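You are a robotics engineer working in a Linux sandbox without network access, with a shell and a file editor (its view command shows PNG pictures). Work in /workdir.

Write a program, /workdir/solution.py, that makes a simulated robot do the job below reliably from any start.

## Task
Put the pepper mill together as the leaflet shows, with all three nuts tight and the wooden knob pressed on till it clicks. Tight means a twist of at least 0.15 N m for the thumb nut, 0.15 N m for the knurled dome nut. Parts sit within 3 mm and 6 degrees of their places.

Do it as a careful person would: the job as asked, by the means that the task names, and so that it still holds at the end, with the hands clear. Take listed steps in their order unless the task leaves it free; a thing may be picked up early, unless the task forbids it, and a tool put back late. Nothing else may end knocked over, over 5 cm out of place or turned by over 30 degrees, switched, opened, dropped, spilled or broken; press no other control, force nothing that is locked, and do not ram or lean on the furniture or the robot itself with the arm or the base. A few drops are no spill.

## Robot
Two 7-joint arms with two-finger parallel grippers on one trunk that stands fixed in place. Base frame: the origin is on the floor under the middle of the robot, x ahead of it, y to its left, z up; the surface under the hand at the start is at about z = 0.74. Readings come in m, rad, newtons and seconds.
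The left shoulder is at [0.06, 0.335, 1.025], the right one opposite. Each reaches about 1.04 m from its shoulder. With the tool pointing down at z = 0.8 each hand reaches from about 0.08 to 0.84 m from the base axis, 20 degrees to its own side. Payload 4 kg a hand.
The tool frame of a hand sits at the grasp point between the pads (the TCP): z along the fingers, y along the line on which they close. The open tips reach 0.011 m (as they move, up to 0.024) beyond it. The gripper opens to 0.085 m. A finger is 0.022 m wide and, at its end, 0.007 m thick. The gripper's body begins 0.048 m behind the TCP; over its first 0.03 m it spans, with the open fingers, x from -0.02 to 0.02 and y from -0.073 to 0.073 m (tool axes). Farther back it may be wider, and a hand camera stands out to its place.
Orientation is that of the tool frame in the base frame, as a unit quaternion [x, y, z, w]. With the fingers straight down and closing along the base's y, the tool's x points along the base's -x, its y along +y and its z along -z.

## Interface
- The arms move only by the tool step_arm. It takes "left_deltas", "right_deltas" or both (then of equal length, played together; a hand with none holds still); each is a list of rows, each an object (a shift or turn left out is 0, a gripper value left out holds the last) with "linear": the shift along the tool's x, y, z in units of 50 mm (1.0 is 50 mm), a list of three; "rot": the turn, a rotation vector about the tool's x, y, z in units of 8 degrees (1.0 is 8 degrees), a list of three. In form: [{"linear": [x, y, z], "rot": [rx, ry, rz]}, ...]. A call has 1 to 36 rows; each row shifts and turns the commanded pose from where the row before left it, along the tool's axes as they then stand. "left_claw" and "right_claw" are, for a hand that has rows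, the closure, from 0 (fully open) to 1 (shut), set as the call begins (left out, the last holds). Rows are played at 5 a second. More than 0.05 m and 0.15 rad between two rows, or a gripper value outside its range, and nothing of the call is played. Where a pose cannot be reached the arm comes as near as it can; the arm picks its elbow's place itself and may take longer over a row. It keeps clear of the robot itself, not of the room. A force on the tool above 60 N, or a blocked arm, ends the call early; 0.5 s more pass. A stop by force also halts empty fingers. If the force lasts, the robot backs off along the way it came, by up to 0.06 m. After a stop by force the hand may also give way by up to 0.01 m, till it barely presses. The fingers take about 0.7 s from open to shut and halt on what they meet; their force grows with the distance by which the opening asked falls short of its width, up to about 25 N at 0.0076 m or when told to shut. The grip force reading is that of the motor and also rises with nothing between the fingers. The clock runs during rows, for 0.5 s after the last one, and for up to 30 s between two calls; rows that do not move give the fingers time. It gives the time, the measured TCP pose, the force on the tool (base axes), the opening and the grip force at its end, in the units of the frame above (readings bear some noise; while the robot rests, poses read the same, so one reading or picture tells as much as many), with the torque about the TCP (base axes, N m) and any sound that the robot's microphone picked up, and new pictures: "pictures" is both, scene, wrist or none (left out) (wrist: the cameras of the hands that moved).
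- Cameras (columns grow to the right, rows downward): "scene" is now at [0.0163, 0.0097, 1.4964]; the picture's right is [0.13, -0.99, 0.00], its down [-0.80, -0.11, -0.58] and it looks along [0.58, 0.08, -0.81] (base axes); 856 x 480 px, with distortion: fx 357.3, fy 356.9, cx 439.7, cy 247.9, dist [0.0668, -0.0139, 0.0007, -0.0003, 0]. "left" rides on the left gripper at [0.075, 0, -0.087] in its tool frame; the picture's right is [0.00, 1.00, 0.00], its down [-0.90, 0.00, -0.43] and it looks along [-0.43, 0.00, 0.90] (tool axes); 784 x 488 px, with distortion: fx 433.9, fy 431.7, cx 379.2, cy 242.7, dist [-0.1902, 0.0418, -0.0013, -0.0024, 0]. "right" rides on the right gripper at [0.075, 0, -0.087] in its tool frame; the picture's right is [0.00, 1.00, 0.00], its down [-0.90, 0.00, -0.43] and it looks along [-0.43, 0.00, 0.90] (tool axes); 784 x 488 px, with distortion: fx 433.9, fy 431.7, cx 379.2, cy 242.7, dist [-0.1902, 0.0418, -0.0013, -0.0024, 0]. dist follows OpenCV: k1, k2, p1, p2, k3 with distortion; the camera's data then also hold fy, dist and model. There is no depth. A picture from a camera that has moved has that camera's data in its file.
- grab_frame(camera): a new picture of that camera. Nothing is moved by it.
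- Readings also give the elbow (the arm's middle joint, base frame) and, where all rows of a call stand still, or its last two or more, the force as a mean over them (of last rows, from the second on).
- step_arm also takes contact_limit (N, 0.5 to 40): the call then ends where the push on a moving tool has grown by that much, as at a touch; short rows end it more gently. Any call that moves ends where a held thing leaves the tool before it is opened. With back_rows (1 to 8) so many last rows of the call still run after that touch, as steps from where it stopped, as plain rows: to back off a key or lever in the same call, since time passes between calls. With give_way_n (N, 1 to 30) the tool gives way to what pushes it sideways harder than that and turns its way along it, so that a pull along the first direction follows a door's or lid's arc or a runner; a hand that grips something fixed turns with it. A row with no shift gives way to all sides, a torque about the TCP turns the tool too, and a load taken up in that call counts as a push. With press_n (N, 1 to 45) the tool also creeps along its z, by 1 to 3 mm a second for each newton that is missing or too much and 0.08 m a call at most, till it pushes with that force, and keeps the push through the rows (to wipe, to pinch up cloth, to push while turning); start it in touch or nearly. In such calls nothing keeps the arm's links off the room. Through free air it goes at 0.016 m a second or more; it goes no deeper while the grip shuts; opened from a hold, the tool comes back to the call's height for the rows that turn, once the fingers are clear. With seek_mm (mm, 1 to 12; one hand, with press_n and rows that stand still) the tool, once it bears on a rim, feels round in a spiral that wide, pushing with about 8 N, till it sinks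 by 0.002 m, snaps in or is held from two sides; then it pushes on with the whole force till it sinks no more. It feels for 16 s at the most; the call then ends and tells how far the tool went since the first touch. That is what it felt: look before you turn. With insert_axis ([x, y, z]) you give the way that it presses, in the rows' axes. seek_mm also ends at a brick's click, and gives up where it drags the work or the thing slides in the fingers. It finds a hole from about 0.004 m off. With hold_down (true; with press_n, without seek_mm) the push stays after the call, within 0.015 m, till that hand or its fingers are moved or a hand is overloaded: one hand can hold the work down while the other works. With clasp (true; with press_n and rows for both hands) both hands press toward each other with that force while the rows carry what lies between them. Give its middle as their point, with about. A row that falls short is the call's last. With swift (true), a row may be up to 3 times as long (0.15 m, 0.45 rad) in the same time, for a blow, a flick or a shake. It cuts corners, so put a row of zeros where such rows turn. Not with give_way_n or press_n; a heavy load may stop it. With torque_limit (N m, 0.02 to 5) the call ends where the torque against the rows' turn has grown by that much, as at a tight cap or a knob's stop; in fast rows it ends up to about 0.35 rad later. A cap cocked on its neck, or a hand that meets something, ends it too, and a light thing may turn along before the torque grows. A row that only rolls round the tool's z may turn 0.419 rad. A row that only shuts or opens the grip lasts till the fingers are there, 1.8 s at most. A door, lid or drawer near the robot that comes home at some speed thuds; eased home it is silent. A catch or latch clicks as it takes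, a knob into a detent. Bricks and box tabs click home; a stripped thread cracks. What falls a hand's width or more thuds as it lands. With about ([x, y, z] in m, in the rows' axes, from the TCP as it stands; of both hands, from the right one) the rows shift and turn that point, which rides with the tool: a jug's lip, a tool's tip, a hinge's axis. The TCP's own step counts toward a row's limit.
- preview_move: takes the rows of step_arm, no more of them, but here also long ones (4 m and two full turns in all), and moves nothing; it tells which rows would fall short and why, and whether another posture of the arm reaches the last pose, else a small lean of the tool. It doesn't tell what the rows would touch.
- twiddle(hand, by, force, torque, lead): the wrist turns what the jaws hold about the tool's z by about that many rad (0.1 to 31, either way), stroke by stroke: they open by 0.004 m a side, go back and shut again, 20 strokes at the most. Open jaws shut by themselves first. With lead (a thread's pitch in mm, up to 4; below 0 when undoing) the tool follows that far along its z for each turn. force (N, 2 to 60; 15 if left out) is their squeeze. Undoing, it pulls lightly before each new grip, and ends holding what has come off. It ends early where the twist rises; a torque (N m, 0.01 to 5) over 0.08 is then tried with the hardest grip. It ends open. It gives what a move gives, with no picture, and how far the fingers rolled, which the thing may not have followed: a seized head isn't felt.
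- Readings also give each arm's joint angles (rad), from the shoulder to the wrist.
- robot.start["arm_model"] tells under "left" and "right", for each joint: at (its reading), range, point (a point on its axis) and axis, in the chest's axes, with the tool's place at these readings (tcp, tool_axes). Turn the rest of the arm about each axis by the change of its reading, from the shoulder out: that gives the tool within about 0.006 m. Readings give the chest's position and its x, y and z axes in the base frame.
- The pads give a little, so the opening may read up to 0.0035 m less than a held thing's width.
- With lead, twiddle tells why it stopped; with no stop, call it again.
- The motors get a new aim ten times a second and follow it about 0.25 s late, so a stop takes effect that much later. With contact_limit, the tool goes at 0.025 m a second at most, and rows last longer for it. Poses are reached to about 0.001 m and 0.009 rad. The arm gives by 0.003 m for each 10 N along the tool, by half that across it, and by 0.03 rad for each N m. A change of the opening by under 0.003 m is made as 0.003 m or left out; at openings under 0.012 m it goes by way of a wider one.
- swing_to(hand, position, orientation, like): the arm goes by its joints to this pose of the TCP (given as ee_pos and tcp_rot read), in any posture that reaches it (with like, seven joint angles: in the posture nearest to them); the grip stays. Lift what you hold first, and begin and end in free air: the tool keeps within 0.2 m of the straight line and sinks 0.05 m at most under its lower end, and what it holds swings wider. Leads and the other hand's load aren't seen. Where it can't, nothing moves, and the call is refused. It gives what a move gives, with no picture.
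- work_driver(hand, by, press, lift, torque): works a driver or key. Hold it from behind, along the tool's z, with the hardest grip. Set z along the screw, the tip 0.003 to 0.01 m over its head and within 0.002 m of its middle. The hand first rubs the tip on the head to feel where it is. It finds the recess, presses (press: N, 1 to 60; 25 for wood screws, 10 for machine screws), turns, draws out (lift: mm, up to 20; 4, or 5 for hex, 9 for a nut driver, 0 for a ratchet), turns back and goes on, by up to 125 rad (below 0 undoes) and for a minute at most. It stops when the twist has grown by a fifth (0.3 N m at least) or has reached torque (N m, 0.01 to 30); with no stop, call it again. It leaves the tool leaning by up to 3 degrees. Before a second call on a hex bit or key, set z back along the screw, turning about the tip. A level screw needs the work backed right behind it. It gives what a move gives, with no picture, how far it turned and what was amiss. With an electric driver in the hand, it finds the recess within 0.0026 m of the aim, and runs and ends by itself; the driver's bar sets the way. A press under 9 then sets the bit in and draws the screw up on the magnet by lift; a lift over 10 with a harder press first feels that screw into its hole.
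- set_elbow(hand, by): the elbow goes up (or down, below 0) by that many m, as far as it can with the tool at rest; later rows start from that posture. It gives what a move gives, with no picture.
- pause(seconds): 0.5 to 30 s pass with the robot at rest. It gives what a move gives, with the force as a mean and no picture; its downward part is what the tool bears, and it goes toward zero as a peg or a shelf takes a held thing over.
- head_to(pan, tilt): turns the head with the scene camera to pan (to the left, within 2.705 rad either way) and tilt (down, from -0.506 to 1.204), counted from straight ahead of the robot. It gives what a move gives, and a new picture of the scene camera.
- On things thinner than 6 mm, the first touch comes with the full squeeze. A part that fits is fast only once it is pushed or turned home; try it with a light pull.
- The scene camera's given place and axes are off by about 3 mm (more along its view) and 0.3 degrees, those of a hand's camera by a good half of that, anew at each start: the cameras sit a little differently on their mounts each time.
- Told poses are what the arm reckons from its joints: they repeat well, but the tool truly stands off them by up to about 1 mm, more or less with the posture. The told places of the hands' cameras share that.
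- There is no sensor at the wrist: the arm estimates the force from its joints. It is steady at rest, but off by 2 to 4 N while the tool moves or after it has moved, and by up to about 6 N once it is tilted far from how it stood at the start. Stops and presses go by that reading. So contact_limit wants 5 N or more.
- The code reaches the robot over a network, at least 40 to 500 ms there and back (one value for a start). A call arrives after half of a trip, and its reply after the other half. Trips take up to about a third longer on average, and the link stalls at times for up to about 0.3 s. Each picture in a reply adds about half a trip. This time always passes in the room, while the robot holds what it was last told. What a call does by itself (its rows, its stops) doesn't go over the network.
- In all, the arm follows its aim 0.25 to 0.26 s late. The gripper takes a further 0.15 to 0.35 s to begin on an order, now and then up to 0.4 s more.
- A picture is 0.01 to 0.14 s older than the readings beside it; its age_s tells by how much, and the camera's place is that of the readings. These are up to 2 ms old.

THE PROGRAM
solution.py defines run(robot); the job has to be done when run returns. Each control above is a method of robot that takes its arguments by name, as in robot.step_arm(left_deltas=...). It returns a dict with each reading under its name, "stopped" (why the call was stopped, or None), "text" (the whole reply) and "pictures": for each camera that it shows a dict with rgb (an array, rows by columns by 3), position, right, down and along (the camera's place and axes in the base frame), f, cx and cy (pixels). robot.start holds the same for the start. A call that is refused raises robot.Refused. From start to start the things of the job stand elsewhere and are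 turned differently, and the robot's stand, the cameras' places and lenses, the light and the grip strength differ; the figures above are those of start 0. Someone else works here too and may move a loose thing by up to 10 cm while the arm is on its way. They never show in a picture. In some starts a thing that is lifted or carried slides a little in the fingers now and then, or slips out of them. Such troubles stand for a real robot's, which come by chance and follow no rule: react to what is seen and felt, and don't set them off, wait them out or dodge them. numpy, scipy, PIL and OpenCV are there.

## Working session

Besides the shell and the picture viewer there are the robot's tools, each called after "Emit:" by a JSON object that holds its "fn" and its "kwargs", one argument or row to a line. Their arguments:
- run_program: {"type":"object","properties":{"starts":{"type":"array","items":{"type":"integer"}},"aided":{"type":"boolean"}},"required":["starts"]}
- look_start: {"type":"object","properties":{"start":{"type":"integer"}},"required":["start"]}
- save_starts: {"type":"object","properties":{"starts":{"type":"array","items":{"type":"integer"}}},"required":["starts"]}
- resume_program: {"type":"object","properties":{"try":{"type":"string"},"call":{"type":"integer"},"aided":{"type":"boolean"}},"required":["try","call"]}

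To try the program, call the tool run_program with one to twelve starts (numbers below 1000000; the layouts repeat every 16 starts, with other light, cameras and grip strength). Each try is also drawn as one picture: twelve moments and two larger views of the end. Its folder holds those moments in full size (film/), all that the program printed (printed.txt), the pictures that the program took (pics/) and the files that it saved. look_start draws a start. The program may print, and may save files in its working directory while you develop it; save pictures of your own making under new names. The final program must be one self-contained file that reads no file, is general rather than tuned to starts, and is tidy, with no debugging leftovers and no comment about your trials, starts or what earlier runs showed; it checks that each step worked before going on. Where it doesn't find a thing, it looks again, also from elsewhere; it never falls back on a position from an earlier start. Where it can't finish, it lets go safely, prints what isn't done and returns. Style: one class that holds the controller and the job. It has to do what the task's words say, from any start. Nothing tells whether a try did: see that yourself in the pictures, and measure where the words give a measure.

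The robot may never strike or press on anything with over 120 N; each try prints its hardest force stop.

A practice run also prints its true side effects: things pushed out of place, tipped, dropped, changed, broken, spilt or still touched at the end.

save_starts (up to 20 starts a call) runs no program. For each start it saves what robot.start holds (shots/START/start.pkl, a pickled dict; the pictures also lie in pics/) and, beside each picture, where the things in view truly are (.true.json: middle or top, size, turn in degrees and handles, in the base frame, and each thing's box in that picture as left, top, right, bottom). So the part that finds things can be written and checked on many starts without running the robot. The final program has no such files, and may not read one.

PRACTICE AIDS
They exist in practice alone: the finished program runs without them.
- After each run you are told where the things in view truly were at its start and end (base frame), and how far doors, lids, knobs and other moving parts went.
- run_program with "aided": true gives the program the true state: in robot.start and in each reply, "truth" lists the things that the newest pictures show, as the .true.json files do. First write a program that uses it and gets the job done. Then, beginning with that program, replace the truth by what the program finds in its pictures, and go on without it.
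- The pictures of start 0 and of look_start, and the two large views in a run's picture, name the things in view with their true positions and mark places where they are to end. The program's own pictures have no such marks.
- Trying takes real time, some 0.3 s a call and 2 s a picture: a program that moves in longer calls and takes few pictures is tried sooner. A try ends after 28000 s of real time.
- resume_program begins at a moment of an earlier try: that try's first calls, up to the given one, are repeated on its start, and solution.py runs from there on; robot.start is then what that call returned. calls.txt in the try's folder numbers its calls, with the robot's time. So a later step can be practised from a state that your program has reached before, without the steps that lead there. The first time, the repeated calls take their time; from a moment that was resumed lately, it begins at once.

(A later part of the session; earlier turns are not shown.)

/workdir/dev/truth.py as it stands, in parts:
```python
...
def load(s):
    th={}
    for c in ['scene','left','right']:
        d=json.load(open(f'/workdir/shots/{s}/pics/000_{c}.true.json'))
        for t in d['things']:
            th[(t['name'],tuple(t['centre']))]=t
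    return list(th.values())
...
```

```bash
cd /workdir; cat src/k_control.py; cat dev/build.sh dev/rec.py dev/collect.py dev/lib.py dev/fit1.py
```

```text
# ---------------------------------------------------------------- the controller and the job

class Trouble(Exception):
    """A step did not work out."""


class MillBuilder:
    """Drives both arms and puts the pepper mill together."""

    def __init__(self, robot):
        self.robot = robot
        self.state = dict(robot.start)
        self.aim = {hand: self.tool(hand) for hand in HANDS}
        self.mount = {hand: np.eye(4) for hand in HANDS}
        chest = np.array(robot.start["chest position"]) * 1000
        self.shoulder = {hand: chest + np.array(robot.start["arm_model"][hand]["point"][1]) * 1000 for hand in HANDS}
        self.setup()

    # ------------------------------------------------------------ readings

    def note(self, reply):
        self.state.update(reply)
        return reply

    def tool(self, hand):
        return pose(np.array(self.state[hand + "_ee_pos"]) * 1000,
                    Rotation.from_quat(self.state[hand + "_tcp_rot"]).as_matrix())

    def gap(self, hand):
        return self.state[hand + "_finger_gap"] * 1000

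    def force(self, hand):
        return np.array(self.state[hand + "_force"])

    def view_of(self, camera, picture):
        view = make_view(picture, self.mount.get(camera, np.eye(4)))
        view.tools = {hand: self.tool(hand) for hand in HANDS}
        view.gaps = {hand: self.gap(hand) for hand in HANDS}
        view.screens = [(gripper(view.gaps[hand]), view.tools[hand]) for hand in HANDS]
        view.camera = camera
        return view

    def look(self, camera):
        return self.view_of(camera, self.note(self.robot.grab_frame(camera=camera))["pictures"][camera])

    # ------------------------------------------------------------ moving

    def strain(self, hand, T):
        """How awkward the pose is for the arm: 0 is easy, and from 1 on it is out of reach."""
        stretch, bend, roll = posture(hand, self.shoulder[hand], T)
        return max(0.0, (stretch - 670) / 52, (330 - stretch) / 60, (bend - 100) / 13, (35 - bend) / 20,
                   (abs(roll - 180) - 140) / 24)

    def path(self, hand, goals, pace=46.0, turn_pace=8.0):
        """Poses a row apart through the goals; the hand rolls the way its wrist allows."""
        T, poses = self.aim[hand], []
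        roll = 180 - np.degrees(self.state[hand + "_joint angles"][6])
        for goal in goals:
            (lean0, yaw0), (lean1, yaw1) = lean_and_yaw(T), lean_and_yaw(goal)
            sweep_round = wrapped(yaw1 - yaw0)
            if abs(sweep_round) > 12 or norm(goal[:2, 3] - T[:2, 3]) > 60:
                end_roll = posture(hand, self.shoulder[hand], goal)[2]
                likely = SIDE[hand] * (end_roll - roll)
                sweep_round, roll = likely + wrapped(sweep_round - likely), end_roll
            count = max(1, int(np.ceil(max(norm(goal[:3, 3] - T[:3, 3]) / pace,
                                           np.hypot(sweep_round, norm(lean1 - lean0)) / turn_pace))))
            for t in np.arange(1, count + 1) / count:
                poses.append(placed(turn(lean0 + t * (lean1 - lean0)) @ pointing_down(yaw0 + t * sweep_round),
                                    T[:3, 3] + t * (goal[:3, 3] - T[:3, 3])))
            T = goal
        return poses

    def play(self, paths, openings=None, **options):
        """Runs the hands along their paths; returns the last reply."""
        length = max(map(len, paths.values()))
        for first in range(0, length, 36):
            orders = {}
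            for hand, poses in paths.items():
                rows = []
                for i in range(first, min(length, first + 36)):
                    goal = poses[i] if i < len(poses) else self.aim[hand]
                    step = inverse(self.aim[hand]) @ goal
                    rows.append({"linear": (step[:3, 3] / 50).tolist(), "rot": (turn_vector(step) / 8).tolist()})
                    self.aim[hand] = goal
                orders[hand + "_deltas"] = rows
                if openings and hand in openings:
                    orders[hand + "_claw"] = float(np.clip(1 - openings[hand] / 85, 0, 1))
            reply = self.note(self.robot.step_arm(**orders, **options))
            for hand in paths:
                miss = inverse(self.aim[hand]) @ self.tool(hand)
                if reply["stopped"] or "press_n" in options or norm(miss[:3, 3]) > 4 or norm(turn_vector(miss)) > 2:
                    self.aim[hand] = self.tool(hand)
            if reply["stopped"]:
                break
        return reply

    def go(self, hand, *goals, opening=None, pace=46.0, turn_pace=8.0, **options):
        openings = None if opening is None else {hand: opening}
        return self.play({hand: self.path(hand, goals, pace, turn_pace)}, openings, **options)

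    def set_fingers(self, hand, opening):
        return self.play({hand: [self.aim[hand]]}, {hand: opening})

    def calibrate(self, hand, views):
        """Finds how the hand's camera truly sits, from the finger pads in its pictures."""
        pads, tool = pad_edges(views[0].gaps[hand]), np.eye(4)
        told = inverse(views[0].tools[hand]) @ views[0].told
        own = [SimpleNamespace(**{**vars(view), "T": told, "screens": []}) for view in views]
        sideways = grid((5, 5, 0), 0.2) @ told[:3, :3].T
        trials = [(sum(sweep([view], pads, moved(tool, depth * told[:3, 2]), sideways, 1, most=200) for view in own),
                   depth) for depth in np.arange(-4, 4.1, 0.8)]
        scores, depth = max(trials, key=lambda trial: trial[0].max())
        tool = refine(own, pads, moved(tool, depth * told[:3, 2] + sideways[scores.argmax()]),
                      (2, 2, 2, 0.15, 0.15, 0.15), (2, 1.5, 1.5))
        self.mount[hand] = inverse(told) @ inverse(tool) @ told
        for view in views:
            view.T = view.told @ self.mount[hand]
        return support(own, pads, tool)

#!/bin/bash
# usage: build.sh tail.py  -> dev solution with recorder
cd /workdir; cat src/[a-y]_*.py dev/rec.py dev/$1 > solution.py; python3 -c "import ast;ast.parse(open('solution.py').read())"; date


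import pickle as _pickle, time as _time, sys as _sys
class _Recorder:
    def __init__(s, robot):
        s._r = robot; s.start = robot.start; s.Refused = robot.Refused; s.n = 0; s.st = dict(robot.start); s.t0 = _time.time()
        s.log = open('log.txt', 'w'); s._save(robot.start, 'start')
    def _save(s, o, who):
        for c, p in (o.get('pictures') or {}).items():
            q = {k: v for k, v in p.items() if k != 'rgb'}; q['png'] = cv2.imencode('.png', p['rgb'], [16, 3])[1]
            _pickle.dump({'pic': q, 'truth': o.get('truth'), 'who': who, 'st': {k: v for k, v in s.st.items() if k not in ('pictures', 'text', 'truth')}}, open(f'v{s.n:03d}{c[0]}.pkl', 'wb'))
    def __getattr__(s, name):
        def call(**k):
            f = _sys._getframe(1); who = []
            while f and len(who) < 7 and f.f_code.co_name != 'run': who.append(f.f_code.co_name); f = f.f_back
            who = '<'.join(w for w in who if w not in ('play', 'go', 'look', '<lambda>', '<listcomp>', '<genexpr>'))
            s.n += 1
            try: o = getattr(s._r, name)(**k)
            except Exception as e:
                print(s.n, name, who, 'REFUSED', e, file=s.log, flush=True); raise
            s.st.update(o); s._save(o, who)
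            args = {a: (len(b) if a.endswith('deltas') else round(b, 3) if isinstance(b, float) else b) for a, b in k.items()}
            hs = [h for h in ('left', 'right') if h + '_deltas' in k or k.get('hand') == h]
            known = ('ee_pos', 'tcp_rot', 'force', 'moment', 'finger_gap', 'joint angles', 'elbow', 'chest position', 'chest axes', 'head pan, tilt', 'time')
            extra = [l for l in o.get('text', '').split('\n') if not l.split(':')[0].endswith(known) and 'allow a turn' not in l] if name != 'grab_frame' else []
            print(s.n, f"t={s.st['time']} w={_time.time() - s.t0:.0f}", name, who, args, *[f"{h[0]}:{np.round(np.array(s.st[h + '_ee_pos']) * 1000, 1).tolist()} F{s.st[h + '_force']} g{s.st[h + '_finger_gap'] * 1000:.1f}/{s.st[h + '_gripper_force']} q67={s.st[h + '_joint angles'][5:]}" for h in hs], 'STOP ' + str(o['stopped']) if o.get('stopped') else '', *extra, file=s.log, flush=True)
            return o
        return call

NAMES={'pepper mill case':'case','mill drawer':'drawer','square outer burr':'burr','mill shaft':'shaft','cone burr':'cone','copper hopper':'hopper','mill bridge':'bridge','brass bush':'bush','steel collar':'collar','mill crank':'crank','thumb nut':'nut','knurled dome nut':'dome','wooden crank knob':'knob'}
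CAMERA=np.array([75.,0,-87]); SIGHT=unit([-0.43,0,0.903])
def eye_pose(target,distance,yaw,tilt):
    R=pointing_down(yaw,tilt-25.5); return placed(R,np.array(target)-R[:3,:3]@(CAMERA+distance*SIGHT))
class Dev(MillBuilder):
    def setup(s): pass
    def best(s,h,cands):
        r0=180-np.degrees(s.state[h+'_joint angles'][6])
        return min(cands,key=lambda T:(s.strain(h,T)>1)*100+s.strain(h,T)+abs(posture(h,s.shoulder[h],T)[2]-r0)/200)
    def main(s):
        th=[(NAMES[t['name']],np.array(t['centre'])*1000) for t in s.robot.start['truth'] if t['name'] in NAMES]
        vs={h:[s.view_of(h,s.robot.start['pictures'][h])] for h in HANDS}
        for x,y,tilt in((470,260,10),(720,290,22)):
            s.play({h:s.path(h,[eye_pose((x,y*SIDE[h]+40,740),370,22*SIDE[h],tilt)]) for h in HANDS})
            for h in HANDS: vs[h].append(s.look(h))
        for h in HANDS: print(h,s.calibrate(h,vs[h]),s.mount[h][:3,3])
        for h in HANDS:
            o=HANDS[h=='left']
            s.go(o,placed(pointing_down(30*SIDE[o]),(400,400*SIDE[o],1080)))
            mine=[t for t in th if (t[0] in('burr','cone','hopper','drawer','shaft'))==(h=='left')]
            while mine:
                t=min(mine,key=lambda t:norm(t[1]-s.tool(h)[:3,3])); mine=[m for m in mine if m is not t]
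                big=t[0] in('case','drawer','shaft','hopper','bridge','crank')
                for tilt in (4,30):
                    T=s.best(h,[eye_pose(t[1],240 if big else 185 if tilt<10 else 170,y,tilt+e) for y in range(0,360,15) for e in (0,)]) if t[1][0]<780 else s.best(h,[eye_pose(t[1],200,y,tilt+e) for y in range(0,360,15) for e in (0,15)])
                    a=s.aim[h]
                    if tilt<10: s.go(h,placed(a,(*a[:2,3],max(a[2,3],950))),placed(T,(*T[:2,3],max(T[2,3],950))),T)
                    else: s.go(h,T)
                    v=s.look(h)
                    print(s.robot.n,h,t[0],np.round(posture(h,s.shoulder[h],T)),np.round([np.degrees(s.state[h+'_joint angles'][5]),180-np.degrees(s.state[h+'_joint angles'][6])]),np.round(s.tool(h)[:3,3]-T[:3,3],1))
            a=s.aim[h]; s.go(h,placed(a,(*a[:2,3],1000)))
def run(robot):
    r=_Recorder(robot); Dev(r).main(); print('wall',_time.time()-r.t0)
import glob,pickle,sys,time,json
for f in sorted(glob.glob('/workdir/src/[a-y]_*.py')): exec(compile(open(f).read(),f,'exec'))
from meas import L,tile
np.set_printoptions(precision=2,suppress=True,linewidth=200)
NAMES={'pepper mill case':'case','mill drawer':'drawer','square outer burr':'burr','mill shaft':'shaft','cone burr':'cone','copper hopper':'hopper','mill bridge':'bridge','brass bush':'bush','steel collar':'collar','mill crank':'crank','thumb nut':'nut','knurled dome nut':'dome','wooden crank knob':'knob'}
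MID={'case':(0,5,67.5),'drawer':(0,44.5,17),'burr':(0,0,15),'shaft':(0,0,54.5),'cone':(0,0,21),'hopper':(0,0,20),'bridge':(0,0,4),'bush':(0,0,8.5),'collar':(0,0,4),'crank':(37.5,0,13),'nut':(0,0,7),'dome':(0,0,9.5),'knob':(0,0,17)}
def tpose(t):
    k=NAMES[t['name']]; return pose(np.array(t['centre'])*1000)@turn(Z*t['yaw'])@pose(-np.array(MID[k],float))
def toolT(st,h): return pose(np.array(st[h+'_ee_pos'])*1000,Rotation.from_quat(st[h+'_tcp_rot']).as_matrix())
def loadview(f,h=None,corr=np.eye(4)):
    a=L(f); v=make_view(a['pic'],corr); v.raw=a['pic']['rgb']; v.truth=a.get('truth'); v.st=a['st']
    v.screens=[(gripper(a['st'][k+'_finger_gap']*1000),toolT(a['st'],k)) for k in('left','right')]
    return v
def overlay(v,things,size=420,pad=12,screens=(),gamma=0.7,box=None,dots=True):
    pts=[]
    for k,(s,T) in enumerate(things):
        p,w=outline(v,s,T,[*screens,*things[:k],*things[k+1:]])
        if len(p):
            px,n=in_picture(v,T,s.edges[p]); o,c=nearest_edges(v,px,n,2.0); pts.append(np.c_[px,o,c])
    pts=np.concatenate(pts) if pts else np.array([[392,244,0,0.]])
    lo,hi=(pts[:,:2].min(0)-pad,pts[:,:2].max(0)+pad) if box is None else (np.array(box[:2]),np.array(box[2:]))
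    k=size/max(hi-lo); c=(lo+hi)/2; wh=np.ceil((hi-lo)*k).astype(int)
    M=np.array([[-k,0,wh[0]/2+k*c[0]],[0,-k,wh[1]/2+k*c[1]]])
    im=cv2.warpAffine((255*(v.raw/255.)**gamma).astype(np.uint8),M,tuple(wh),flags=cv2.INTER_CUBIC)
    for x,y,o,cl in pts if dots else []:
        q=M@[x,y,1]; cv2.circle(im,(int(q[0]*16),int(q[1]*16)),16,(0,255,0) if abs(o)<0.8 and cl>0.3 else (255,0,255) if cl>0.3 else (0,120,255),-1,cv2.LINE_AA,4)
    return im
def label(im,t):
    cv2.putText(im,t,(2,12),0,0.45,(0,0,0),3); cv2.putText(im,t,(2,12),0,0.45,(255,255,0),1); return im
def show(T): return f"p{T[:3,3]} tilt {angle(T[:3,2],Z):.1f} yaw {bearing(T[:3,0]):.1f}"

def startview(s,h):
    st=pickle.load(open(f'/workdir/shots/{s}/start.pkl','rb')); v=make_view(st['pictures'][h]); v.raw=st['pictures'][h]['rgb']; v.st=st; return v
class Off(MillBuilder):
    """offline: a recorded run"""
    def __init__(s,d):
        s.d=d; s.files=sorted(glob.glob(d+'/v[0-9]*.pkl')); s.mount={h:np.eye(4) for h in HANDS}; s.cache={}
        s.cal={}
        for h in HANDS:
            vs=[s.view(f) for f in s.files if f[-5]==h[0]][:3]; s.cal[h]=s.calibrate(h,vs)
    def view(s,f):
        if f not in s.cache:
            if len(s.cache)>30: s.cache.clear()
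            a=L(f); s.state=a['st']; cam={'l':'left','r':'right','s':'scene'}[f[-5]]
            v=s.view_of(cam,a['pic']); v.raw=a['pic']['rgb']; v.truth=a['truth']; v.st=a['st']; v.who=a['who']; v.n=int(f[-8:-5]); s.cache[f]=v
        return s.cache[f]
    def at(s,n,c=''):
        return s.view([f for f in s.files if int(f[-8:-5])==n and c in f[-5]][0])
    def pairs(s):
        ls=[l.split() for l in open(s.d+'/printed.txt') if l[0].isdigit()]
        for a,b in zip(ls[::2],ls[1::2]):
            vs=[s.at(int(a[0])),s.at(int(b[0]))]
            c=on_level(vs[0],vs[0].centre,755)[0]
            t=min([t for t in vs[0].truth if NAMES.get(t['name'])==a[2]],key=lambda t:norm(np.array(t['centre'])*1000-c))
            yield a[2],vs,t
from lib import *
ims=[]
for d in sorted(glob.glob('../runs/005_*')):
    o=Off(d); errs={'left':[],'right':[]}
    for k,vs,t in o.pairs():
        if t['tilt']: continue
        s=SHAPES[k]; T=refine(vs,s,tpose(t),(2,2,2,1,1,2))
        e=carry(T,MID[k])-np.array(t['centre'])*1000
        print(d[-2:],k,e,'tilt %.1f'%angle(T[:3,2],Z),'sup %.2f'%support(vs,s,T))
        if k in('nut','knob','dome','bush','cone','collar','shaft') and d[-2:] in('t9','14'): ims+=[overlay(v,[(s,T)],250) for v in vs]
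tile(ims,7)
```

View /workdir/start0/pics/000_scene.png

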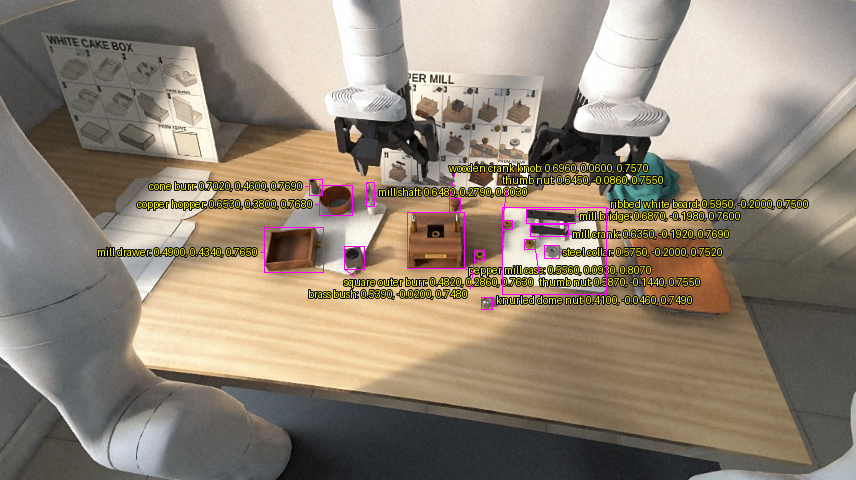

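```bash
cd /workdir/dev; python3 fit1.py | sort -k2,2; cat meas.py; python3 - <<'E'
import json,glob
t=json.load(open('/workdir/shots/0/pics/000_scene.true.json')) if glob.glob('/workdir/shots/0/pics/000_scene.true.json') else None
print(glob.glob('/workdir/shots/0/pics/*'))
for x in (t if isinstance(t,list) else t.get('things',t)): print(x)
E
```

```text
11 bridge [ 1.01 -0.71 -8.61] tilt 0.3 sup 0.56
12 bridge [-0.67 -1.68  0.85] tilt 0.8 sup 0.69
14 bridge [ 1.77 -0.45 -1.42] tilt 0.5 sup 0.77
t9 bridge [ 1.31  2.66 -0.46] tilt 0.2 sup 0.70
11 burr [ 2.01  0.94 -1.91] tilt 0.3 sup 0.57
12 burr [-1.33  0.41 -3.72] tilt 0.8 sup 0.64
14 burr [-0.48  0.12 -2.31] tilt 0.7 sup 0.65
11 bush [-0.21  1.22 -2.43] tilt 0.2 sup 0.46
12 bush [-0.65 -1.5   0.95] tilt 0.5 sup 0.72
t9 bush [0.93 2.82 0.7 ] tilt 0.3 sup 0.75
11 case [ 2.15  2.17 -2.  ] tilt 0.5 sup 0.65
12 case [-0.52 -1.35 -0.41] tilt 1.3 sup 0.52
14 case [ 1.31  0.6  -1.42] tilt 0.8 sup 0.54
t9 case [-0.3   1.39  0.47] tilt 0.5 sup 0.60
11 collar [0.13 0.47 0.16] tilt 0.1 sup 0.26
12 collar [-0.5  -2.09 -0.07] tilt 0.3 sup 0.56
14 collar [ 1.71 -1.54 -2.29] tilt 0.2 sup 0.57
t9 collar [ 0.43  1.32 -0.22] tilt 0.2 sup 0.46
11 cone [ 1.35  1.9  -1.93] tilt 0.3 sup 0.69
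14 cone [ 0.03 -0.85 -0.39] tilt 0.9 sup 0.67
t9 cone [ 1.51  0.73 -3.14] tilt 0.4 sup 0.61
11 crank [-0.1   1.23 -3.2 ] tilt 0.1 sup 0.60
12 crank [-0.9  -1.67  2.78] tilt 0.8 sup 0.66
14 crank [ 1.48 -0.4   0.03] tilt 1.0 sup 0.67
t9 crank [ 1.31  2.25 -0.88] tilt 0.5 sup 0.68
11 dome [-0.2   0.42 -0.63] tilt 0.2 sup 0.27
14 dome [0.62 0.43 1.38] tilt 0.1 sup 0.46
12 drawer [ 1.32  0.66 -2.12] tilt 0.6 sup 0.49
11 hopper [1.19 1.93 0.09] tilt 1.3 sup 0.67
14 hopper [-0.52 -1.12 -0.28] tilt 0.3 sup 0.69
t9 hopper [ 0.75  0.84 -1.4 ] tilt 1.0 sup 0.49
14 knob [ 1.96 -0.79  1.58] tilt 0.1 sup 0.73
t9 knob [0.51 2.54 1.27] tilt 0.5 sup 0.68
11 nut [-0.32  0.03 -0.11] tilt 0.1 sup 0.34
11 nut [-2.09  1.44  1.4 ] tilt 0.2 sup 0.43
12 nut [-0.78 -2.09  0.79] tilt 0.3 sup 0.65
14 nut [ 1.27  0.18 -1.53] tilt 0.2 sup 0.67
14 nut [ 1.48 -2.57 -0.14] tilt 0.3 sup 0.65
t9 nut [0.21 0.02 2.57] tilt 0.2 sup 0.42
t9 nut [0.61 1.07 0.15] tilt 0.2 sup 0.63
11 shaft [ 1.35  1.3  -0.49] tilt 0.4 sup 0.43
12 shaft [-1.59  0.32  0.11] tilt 0.4 sup 0.49
14 shaft [-0.36 -1.01 -0.79] tilt 0.4 sup 0.57
t9 shaft [1.11 0.59 0.28] tilt 0.7 sup 0.39
import numpy as np, cv2, pickle
from scipy.spatial.transform import Rotation as Rot
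from PIL import Image
def L(f):
    a=pickle.load(open(f if f.endswith('.pkl') else f+'.pkl','rb'))
    if 'png' in a['pic']: a['pic']['rgb']=cv2.imdecode(a['pic']['png'],1)
    return a
def proj(pic,P):
    R=np.stack([pic['right'],pic['down'],pic['along']]); q=(P-pic['position'])@R.T
    x,y=q[...,0]/q[...,2],q[...,1]/q[...,2]; k1,k2,p1,p2,k3=pic['dist']; r=x*x+y*y; g=1+r*(k1+r*(k2+r*k3))
    return np.stack([pic['f']*(x*g+2*p1*x*y+p2*(r+2*x*x))+pic['cx'],pic['fy']*(y*g+p1*(r+2*y*y)+2*p2*x*y)+pic['cy']],-1)
def rect(pic,o,u,v,ur,vr,s=6,step=10,gamma=1):
    """plane o+a*u+b*v (mm), grid every step mm; v is up"""
    a=np.arange(ur[0],ur[1],1/s); b=np.arange(vr[1],vr[0],-1/s)
    P=np.asarray(o)+(a[None,:,None]*np.asarray(u)+b[:,None,None]*np.asarray(v))/1000
    m=proj(pic,P).astype(np.float32); im=cv2.remap(pic['rgb'],m[...,0],m[...,1],cv2.INTER_CUBIC)
    im=(255*(im/255.)**gamma).astype(np.uint8)
    ov=im.copy()
    for x in range(int(np.ceil(ur[0]/step))*step,int(ur[1]),step):
        c=int(round((x-ur[0])*s)); cv2.line(ov,(c,0),(c,im.shape[0]),(0,255,255),1); cv2.putText(im,str(x),(c+2,10),0,0.35,(0,255,0),1);cv2.putText(ov,str(x),(c+2,10),0,0.35,(0,255,0),1)
    for y in range(int(np.ceil(vr[0]/step))*step,int(vr[1]),step):
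        c=int(round((vr[1]-y)*s)); cv2.line(ov,(0,c),(im.shape[1],c),(0,255,255),1); cv2.putText(im,str(y),(2,c-2),0,0.35,(0,255,0),1);cv2.putText(ov,str(y),(2,c-2),0,0.35,(0,255,0),1)
    return cv2.addWeighted(im,0.65,ov,0.35,0)
def tile(ims,cols,out='/tmp/a.png'):
    w=max(i.shape[1] for i in ims);h=max(i.shape[0] for i in ims)
    rows=[ims[i:i+cols] for i in range(0,len(ims),cols)]
    rs=[]
    for r in rows:
        hh=max(i.shape[0] for i in r); rs.append(np.hstack([np.pad(i,((0,hh-i.shape[0]+2),(0,2),(0,0))) for i in r]))
    W=max(r.shape[1] for r in rs)
    Image.fromarray(np.vstack([np.pad(r,((0,0),(0,W-r.shape[1]),(0,0))) for r in rs])).save(out)
def tool(st,h): return np.array(st[h+'_ee_pos']),Rot.from_quat(st[h+'_tcp_rot']).as_matrix()
['/workdir/shots/0/pics/000_scene.png', '/workdir/shots/0/pics/000_left.json', '/workdir/shots/0/pics/000_left.png', '/workdir/shots/0/pics/000_scene.json', '/workdir/shots/0/pics/000_scene.true.json', '/workdir/shots/0/pics/000_right.true.json', '/workdir/shots/0/pics/000_right.png', '/workdir/shots/0/pics/000_left.true.json', '/workdir/shots/0/pics/000_right.json']
{'name': 'pepper mill case', 'centre': [0.556, 0.093, 0.807], 'size': [0.14, 0.13, 0.135], 'yaw': -82.0, 'tilt': 0, 'foot_top_z': [0.74, 0.875], 'box': [407, 212, 464, 268]}
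{'name': 'mill drawer', 'centre': [0.49, 0.434, 0.765], 'size': [0.102, 0.125, 0.034], 'yaw': 15.0, 'tilt': 0, 'foot_top_z': [0.748, 0.782], 'box': [264, 227, 323, 272]}
{'name': 'square outer burr', 'centre': [0.482, 0.286, 0.763], 'size': [0.04, 0.04, 0.03], 'yaw': 20.0, 'tilt': 0, 'foot_top_z': [0.748, 0.778], 'box': [344, 246, 364, 269]}
{'name': 'mill shaft', 'centre': [0.648, 0.279, 0.803], 'size': [0.01, 0.01, 0.109], 'yaw': -99.0, 'tilt': 0, 'foot_top_z': [0.748, 0.857], 'box': [366, 182, 374, 206]}
{'name': 'cone burr', 'centre': [0.702, 0.46, 0.769], 'size': [0.028, 0.026, 0.042], 'yaw': 162.0, 'tilt': 0, 'foot_top_z': [0.748, 0.79], 'box': [309, 179, 322, 195]}
{'name': 'copper hopper', 'centre': [0.653, 0.38, 0.768], 'size': [0.085, 0.083, 0.04], 'yaw': -99.0, 'tilt': 0, 'foot_top_z': [0.748, 0.788], 'box': [319, 185, 352, 215]}
{'name': 'mill bridge', 'centre': [0.687, -0.198, 0.76], 'size': [0.126, 0.024, 0.008], 'yaw': -90.0, 'tilt': 0, 'foot_top_z': [0.756, 0.764], 'box': [526, 209, 575, 223]}
{'name': 'brass bush', 'centre': [0.539, -0.02, 0.748], 'size': [0.023, 0.022, 0.017], 'yaw': 118.0, 'tilt': 0, 'foot_top_z': [0.74, 0.757], 'box': [474, 250, 484, 260]}
{'name': 'steel collar', 'centre': [0.575, -0.2, 0.752], 'size': [0.034, 0.032, 0.008], 'yaw': -90.0, 'tilt': 0, 'foot_top_z': [0.748, 0.756], 'box': [544, 245, 559, 258]}
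{'name': 'mill crank', 'centre': [0.635, -0.192, 0.769], 'size': [0.097, 0.022, 0.026], 'yaw': -90.0, 'tilt': 0, 'foot_top_z': [0.756, 0.782], 'box': [530, 224, 568, 236]}
{'name': 'thumb nut', 'centre': [0.645, -0.086, 0.755], 'size': [0.025, 0.025, 0.014], 'yaw': -44.0, 'tilt': 0, 'foot_top_z': [0.748, 0.762], 'box': [502, 220, 512, 229]}
{'name': 'thumb nut', 'centre': [0.587, -0.144, 0.755], 'size': [0.025, 0.025, 0.014], 'yaw': 100.0, 'tilt': 0, 'foot_top_z': [0.748, 0.762], 'box': [524, 239, 535, 249]}
{'name': 'knurled dome nut', 'centre': [0.41, -0.046, 0.749], 'size': [0.025, 0.025, 0.019], 'yaw': -45.0, 'tilt': 0, 'foot_top_z': [0.74, 0.759], 'box': [481, 297, 492, 309]}
{'name': 'wooden crank knob', 'centre': [0.696, 0.06, 0.757], 'size': [0.03, 0.03, 0.034], 'yaw': -33.0, 'tilt': 0, 'foot_top_z': [0.74, 0.774], 'box': [449, 198, 460, 212]}
{'name': 'ribbed white board', 'centre': [0.595, -0.2, 0.75], 'size': [0.24, 0.24, 0.02], 'yaw': -90.0, 'tilt': 0, 'foot_top_z': [0.74, 0.76], 'box': [502, 207, 606, 294]}
```

```bash
cd /workdir; cat dev/truth.py | head -30; python3 dev/truth.py | cut -c1-260 | head -60; sed -n 1,12p runs/005_start9/log.txt | cut -c1-330; grep -n "board\|leaflet\|shirt\|cloth" -r shots/3/pics/*.true.json | cut -c1-100 | head
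```

```text
import json
def load(s):
    th={}
    for c in ['scene','left','right']:
        d=json.load(open(f'/workdir/shots/{s}/pics/000_{c}.true.json'))
        for t in d['things']:
            th[(t['name'],tuple(t['centre']))]=t
    return list(th.values())
if __name__=='__main__':
    by={}
    for s in range(16):
        for t in load(s): by.setdefault(t['name'],[]).append((s,t))
    for n,l in by.items():
        print(n,l[0][1]['size'],{k for s,t in l for k in t}-{'name','centre','size','yaw','tilt','foot_top_z','box'})
        print('   ',' | '.join(f"{s}:{t['centre'][0]:.2f},{t['centre'][1]:.2f},{t['centre'][2]:.3f} y{t['yaw']:.0f}"+(f" T{t['tilt']}" if t['tilt'] else '') for s,t in l))
pepper mill case [0.14, 0.13, 0.135] set()
    0:0.56,0.09,0.807 y-82 | 1:0.56,-0.03,0.807 y-66 | 2:0.58,0.03,0.807 y-85 | 3:0.54,0.02,0.807 y-102 | 4:0.57,0.07,0.807 y-89 | 5:0.59,0.02,0.807 y-80 | 6:0.59,-0.07,0.807 y-87 | 7:0.58,0.02,0.807 y-57 | 8:0.67,0.06,0.807 y-90 | 9:0.58,0.02,0.807 y-92 | 10:
mill drawer [0.102, 0.125, 0.034] set()
    0:0.49,0.43,0.765 y15 | 1:0.48,0.34,0.765 y-20 | 2:0.52,0.46,0.763 y-169 T6 | 3:0.53,0.38,0.765 y-167 | 4:0.47,0.46,0.765 y68 | 5:0.52,0.42,0.764 y-20 T7 | 6:0.52,0.38,0.763 y-171 T7 | 7:0.45,0.41,0.763 y55 T4 | 8:0.63,0.37,0.765 y-87 | 9:0.65,0.45,0.765 y
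square outer burr [0.04, 0.04, 0.03] set()
    0:0.48,0.29,0.763 y20 | 1:0.51,0.12,0.762 y54 T17 | 2:0.46,0.15,0.755 y-147 | 3:0.57,0.22,0.763 y-48 | 4:0.45,0.33,0.761 y-167 T19 | 5:0.45,0.23,0.755 y-41 | 6:0.53,0.15,0.763 y-89 | 7:0.46,0.27,0.760 y-160 T14 | 8:0.77,0.49,0.755 y83 | 9:0.50,0.31,0.760 y
mill shaft [0.01, 0.01, 0.109] set()
    0:0.65,0.28,0.803 y-99 | 1:0.68,0.16,0.803 y-90 | 2:0.68,0.23,0.803 y-90 | 3:0.67,0.27,0.803 y-75 | 4:0.66,0.33,0.803 y-84 | 5:0.73,0.26,0.803 y-90 | 6:0.71,0.17,0.803 y-82 | 7:0.68,0.26,0.803 y-90 | 8:0.77,0.23,0.803 y-87 | 9:0.72,0.24,0.803 y-93 | 10:0.6
cone burr [0.028, 0.026, 0.042] set()
    0:0.70,0.46,0.769 y162 | 1:0.33,0.12,0.761 y-122 | 2:0.64,0.32,0.769 y-61 | 3:0.65,0.16,0.761 y89 | 4:0.61,0.53,0.769 y161 | 5:0.51,0.30,0.765 y-69 T21 | 6:0.66,0.29,0.769 y92 | 7:0.69,0.21,0.764 y118 T21 | 8:0.60,0.26,0.769 y130 | 9:0.50,0.17,0.761 y-28 |
copper hopper [0.085, 0.083, 0.04] set()
    0:0.65,0.38,0.768 y-99 | 1:0.72,0.34,0.766 y169 T12 | 2:0.86,0.29,0.760 y-5 | 3:0.64,0.45,0.768 y2 | 4:0.79,0.42,0.760 y35 | 5:0.70,0.45,0.768 y169 | 6:0.81,0.29,0.760 y91 | 7:0.68,0.39,0.768 y-151 | 8:0.77,0.40,0.768 y-140 | 9:0.71,0.34,0.768 y-93 | 10:0.
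mill bridge [0.126, 0.024, 0.008] set()
    0:0.69,-0.20,0.760 y-90 | 1:0.69,-0.35,0.760 y-90 | 2:0.69,-0.30,0.760 y-90 | 3:0.69,-0.30,0.760 y-90 | 4:0.69,-0.20,0.760 y-90 | 5:0.74,-0.25,0.760 y-90 | 6:0.74,-0.35,0.760 y-90 | 7:0.69,-0.25,0.760 y-90 | 8:0.79,-0.25,0.760 y-90 | 9:0.73,-0.31,0.760 y-9
brass bush [0.023, 0.022, 0.017] set()
    0:0.54,-0.02,0.748 y118 | 1:0.64,-0.17,0.748 y-133 | 2:0.64,-0.21,0.756 y123 | 3:0.64,-0.13,0.748 y-147 | 4:0.74,-0.22,0.748 y19 | 5:0.58,-0.28,0.756 y88 | 6:0.74,-0.19,0.748 y163 | 7:0.61,-0.33,0.756 y46 | 8:0.55,-0.27,0.748 y168 | 9:0.56,-0.30,0.756 y127
steel collar [0.034, 0.032, 0.008] set()
    0:0.57,-0.20,0.752 y-90 | 1:0.57,-0.35,0.752 y-90 | 2:0.57,-0.30,0.752 y-90 | 3:0.57,-0.30,0.752 y-90 | 4:0.57,-0.20,0.752 y-90 | 5:0.62,-0.25,0.752 y-90 | 6:0.62,-0.35,0.752 y-90 | 7:0.57,-0.25,0.752 y-90 | 8:0.68,-0.25,0.752 y-90 | 9:0.62,-0.30,0.752 y-9
mill crank [0.097, 0.022, 0.026] set()
    0:0.64,-0.19,0.769 y-90 | 1:0.64,-0.34,0.769 y-90 | 2:0.64,-0.29,0.769 y-90 | 3:0.64,-0.29,0.769 y-90 | 4:0.64,-0.19,0.769 y-90 | 5:0.69,-0.24,0.769 y-90 | 6:0.69,-0.34,0.769 y-90 | 7:0.64,-0.24,0.769 y-90 | 8:0.73,-0.24,0.769 y-90 | 9:0.68,-0.30,0.769 y-9
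thumb nut [0.025, 0.025, 0.014] set()
    0:0.65,-0.09,0.755 y-44 | 0:0.59,-0.14,0.755 y100 | 1:0.40,-0.20,0.747 y-70 | 1:0.54,-0.26,0.755 y33 | 2:0.53,-0.41,0.755 y-146 | 2:0.36,-0.26,0.747 y-21 | 3:0.46,-0.12,0.747 y85 | 3:0.50,-0.37,0.755 y142 | 4:0.41,0.19,0.747 y170 | 4:0.62,-0.29,0.755 y172 
knurled dome nut [0.025, 0.025, 0.019] set()
    0:0.41,-0.05,0.749 y-45 | 1:0.75,-0.38,0.749 y103 | 2:0.61,-0.42,0.757 y90 | 3:0.59,-0.11,0.749 y-156 | 4:0.50,-0.30,0.757 y-125 | 5:0.65,-0.10,0.749 y180 | 6:0.52,-0.17,0.749 y-137 | 7:0.54,-0.37,0.757 y21 | 8:0.45,-0.23,0.749 y144 | 9:0.55,-0.43,0.754 y-
wooden crank knob [0.03, 0.03, 0.034] set()
    0:0.70,0.06,0.757 y-33 | 1:0.48,-0.41,0.765 y-130 | 2:0.57,-0.22,0.765 y100 | 3:0.35,-0.10,0.757 y151 | 4:0.69,-0.31,0.765 y178 | 5:0.60,-0.10,0.757 y75 | 6:0.50,-0.23,0.757 y-48 | 7:0.41,-0.03,0.757 y22 | 8:0.48,-0.37,0.757 y33 | 9:0.74,-0.41,0.765 y92 | 
ribbed white board [0.24, 0.24, 0.02] set()
    0:0.59,-0.20,0.750 y-90 | 1:0.59,-0.35,0.750 y-90 | 2:0.59,-0.30,0.750 y-90 | 3:0.59,-0.30,0.750 y-90 | 4:0.59,-0.20,0.750 y-90 | 5:0.65,-0.25,0.750 y-90 | 6:0.65,-0.35,0.750 y-90 | 7:0.59,-0.25,0.750 y-90 | 8:0.69,-0.25,0.750 y-90 | 9:0.64,-0.30,0.750 y-9
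large white board [0.24, 0.24, 0.038] set()
    1:0.59,0.25,0.759 y-90 | 2:0.59,0.32,0.759 y-90 | 6:0.62,0.25,0.759 y-82 | 7:0.59,0.35,0.759 y-90 | 8:0.68,0.32,0.759 y-87 | 12:0.57,0.33,0.759 y-105 | 13:0.57,0.34,0.759 y-87 | 14:0.59,0.40,0.759 y-90
folded orange t-shirt [0.189, 0.229, 0.021] set()
    3:0.56,-0.57,0.771 y-89 | 4:0.56,-0.47,0.771 y-89 | 5:0.60,-0.52,0.771 y-89 | 9:0.60,-0.57,0.771 y-89 | 11:0.60,-0.62,0.771 y-89 | 15:0.60,-0.52,0.771 y-89
1 t=8.2 w=9 step_arm main {'left_deltas': 36, 'right_deltas': 36} l:[456.2, 294.5, 1000.7] F[0.0, -0.3, 0.2] g85.1/0.0 q67=[1.477, 2.524] r:[463.5, -234.6, 1001.4] F[1.5, -0.2, -2.1] g85.1/0.0 q67=[1.429, 1.665] 
2 t=10.1 w=13 step_arm main {'left_deltas': 7, 'right_deltas': 7} l:[456.1, 294.5, 1000.8] F[-0.1, -0.4, 0.2] g85.1/0.0 q67=[1.477, 2.524] r:[456.4, -215.1, 1000.7] F[0.6, -1.1, -0.3] g85.1/0.0 q67=[1.454, 2.506] 
3 t=10.1 w=15 grab_frame main {'camera': 'left'} 
4 t=10.1 w=18 grab_frame main {'camera': 'right'} 
5 t=12.9 w=21 step_arm main {'left_deltas': 5, 'right_deltas': 5} l:[656.0, 305.3, 992.4] F[-0.2, -1.0, 0.2] g85.1/0.0 q67=[1.6, 2.543] r:[656.1, -225.2, 992.8] F[1.4, 0.1, -1.2] g85.1/0.1 q67=[1.597, 2.529] 
6 t=12.9 w=23 grab_frame main {'camera': 'left'} 
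7 t=12.9 w=26 grab_frame main {'camera': 'right'} 
8 t=17.2 w=32 step_arm main {'right_deltas': 8} r:[400.6, -399.3, 1079.3] F[1.1, -0.1, -0.2] g85.1/0.1 q67=[1.396, 2.801] 
9 t=21.2 w=38 step_arm main {'left_deltas': 13} l:[711.9, 256.8, 934.6] F[-1.4, -0.5, 0.5] g85.1/0.0 q67=[1.232, 1.321] 
10 t=21.2 w=40 grab_frame main {'camera': 'left'} 
11 t=24.0 w=43 step_arm main {'left_deltas': 9} l:[691.2, 209.4, 930.0] F[-0.5, -0.1, 0.3] g85.1/0.2 q67=[1.374, 1.974] 
12 t=24.0 w=45 grab_frame main {'camera': 'left'} 
shots/3/pics/000_left.true.json:1:{"time_s": 0.0, "things": [{"name": "pepper mill case", "centre": 
shots/3/pics/000_right.true.json:1:{"time_s": 0.0, "things": [{"name": "pepper mill case", "centre":
shots/3/pics/000_scene.true.json:1:{"time_s": 0.0, "things": [{"name": "pepper mill case", "centre":
```

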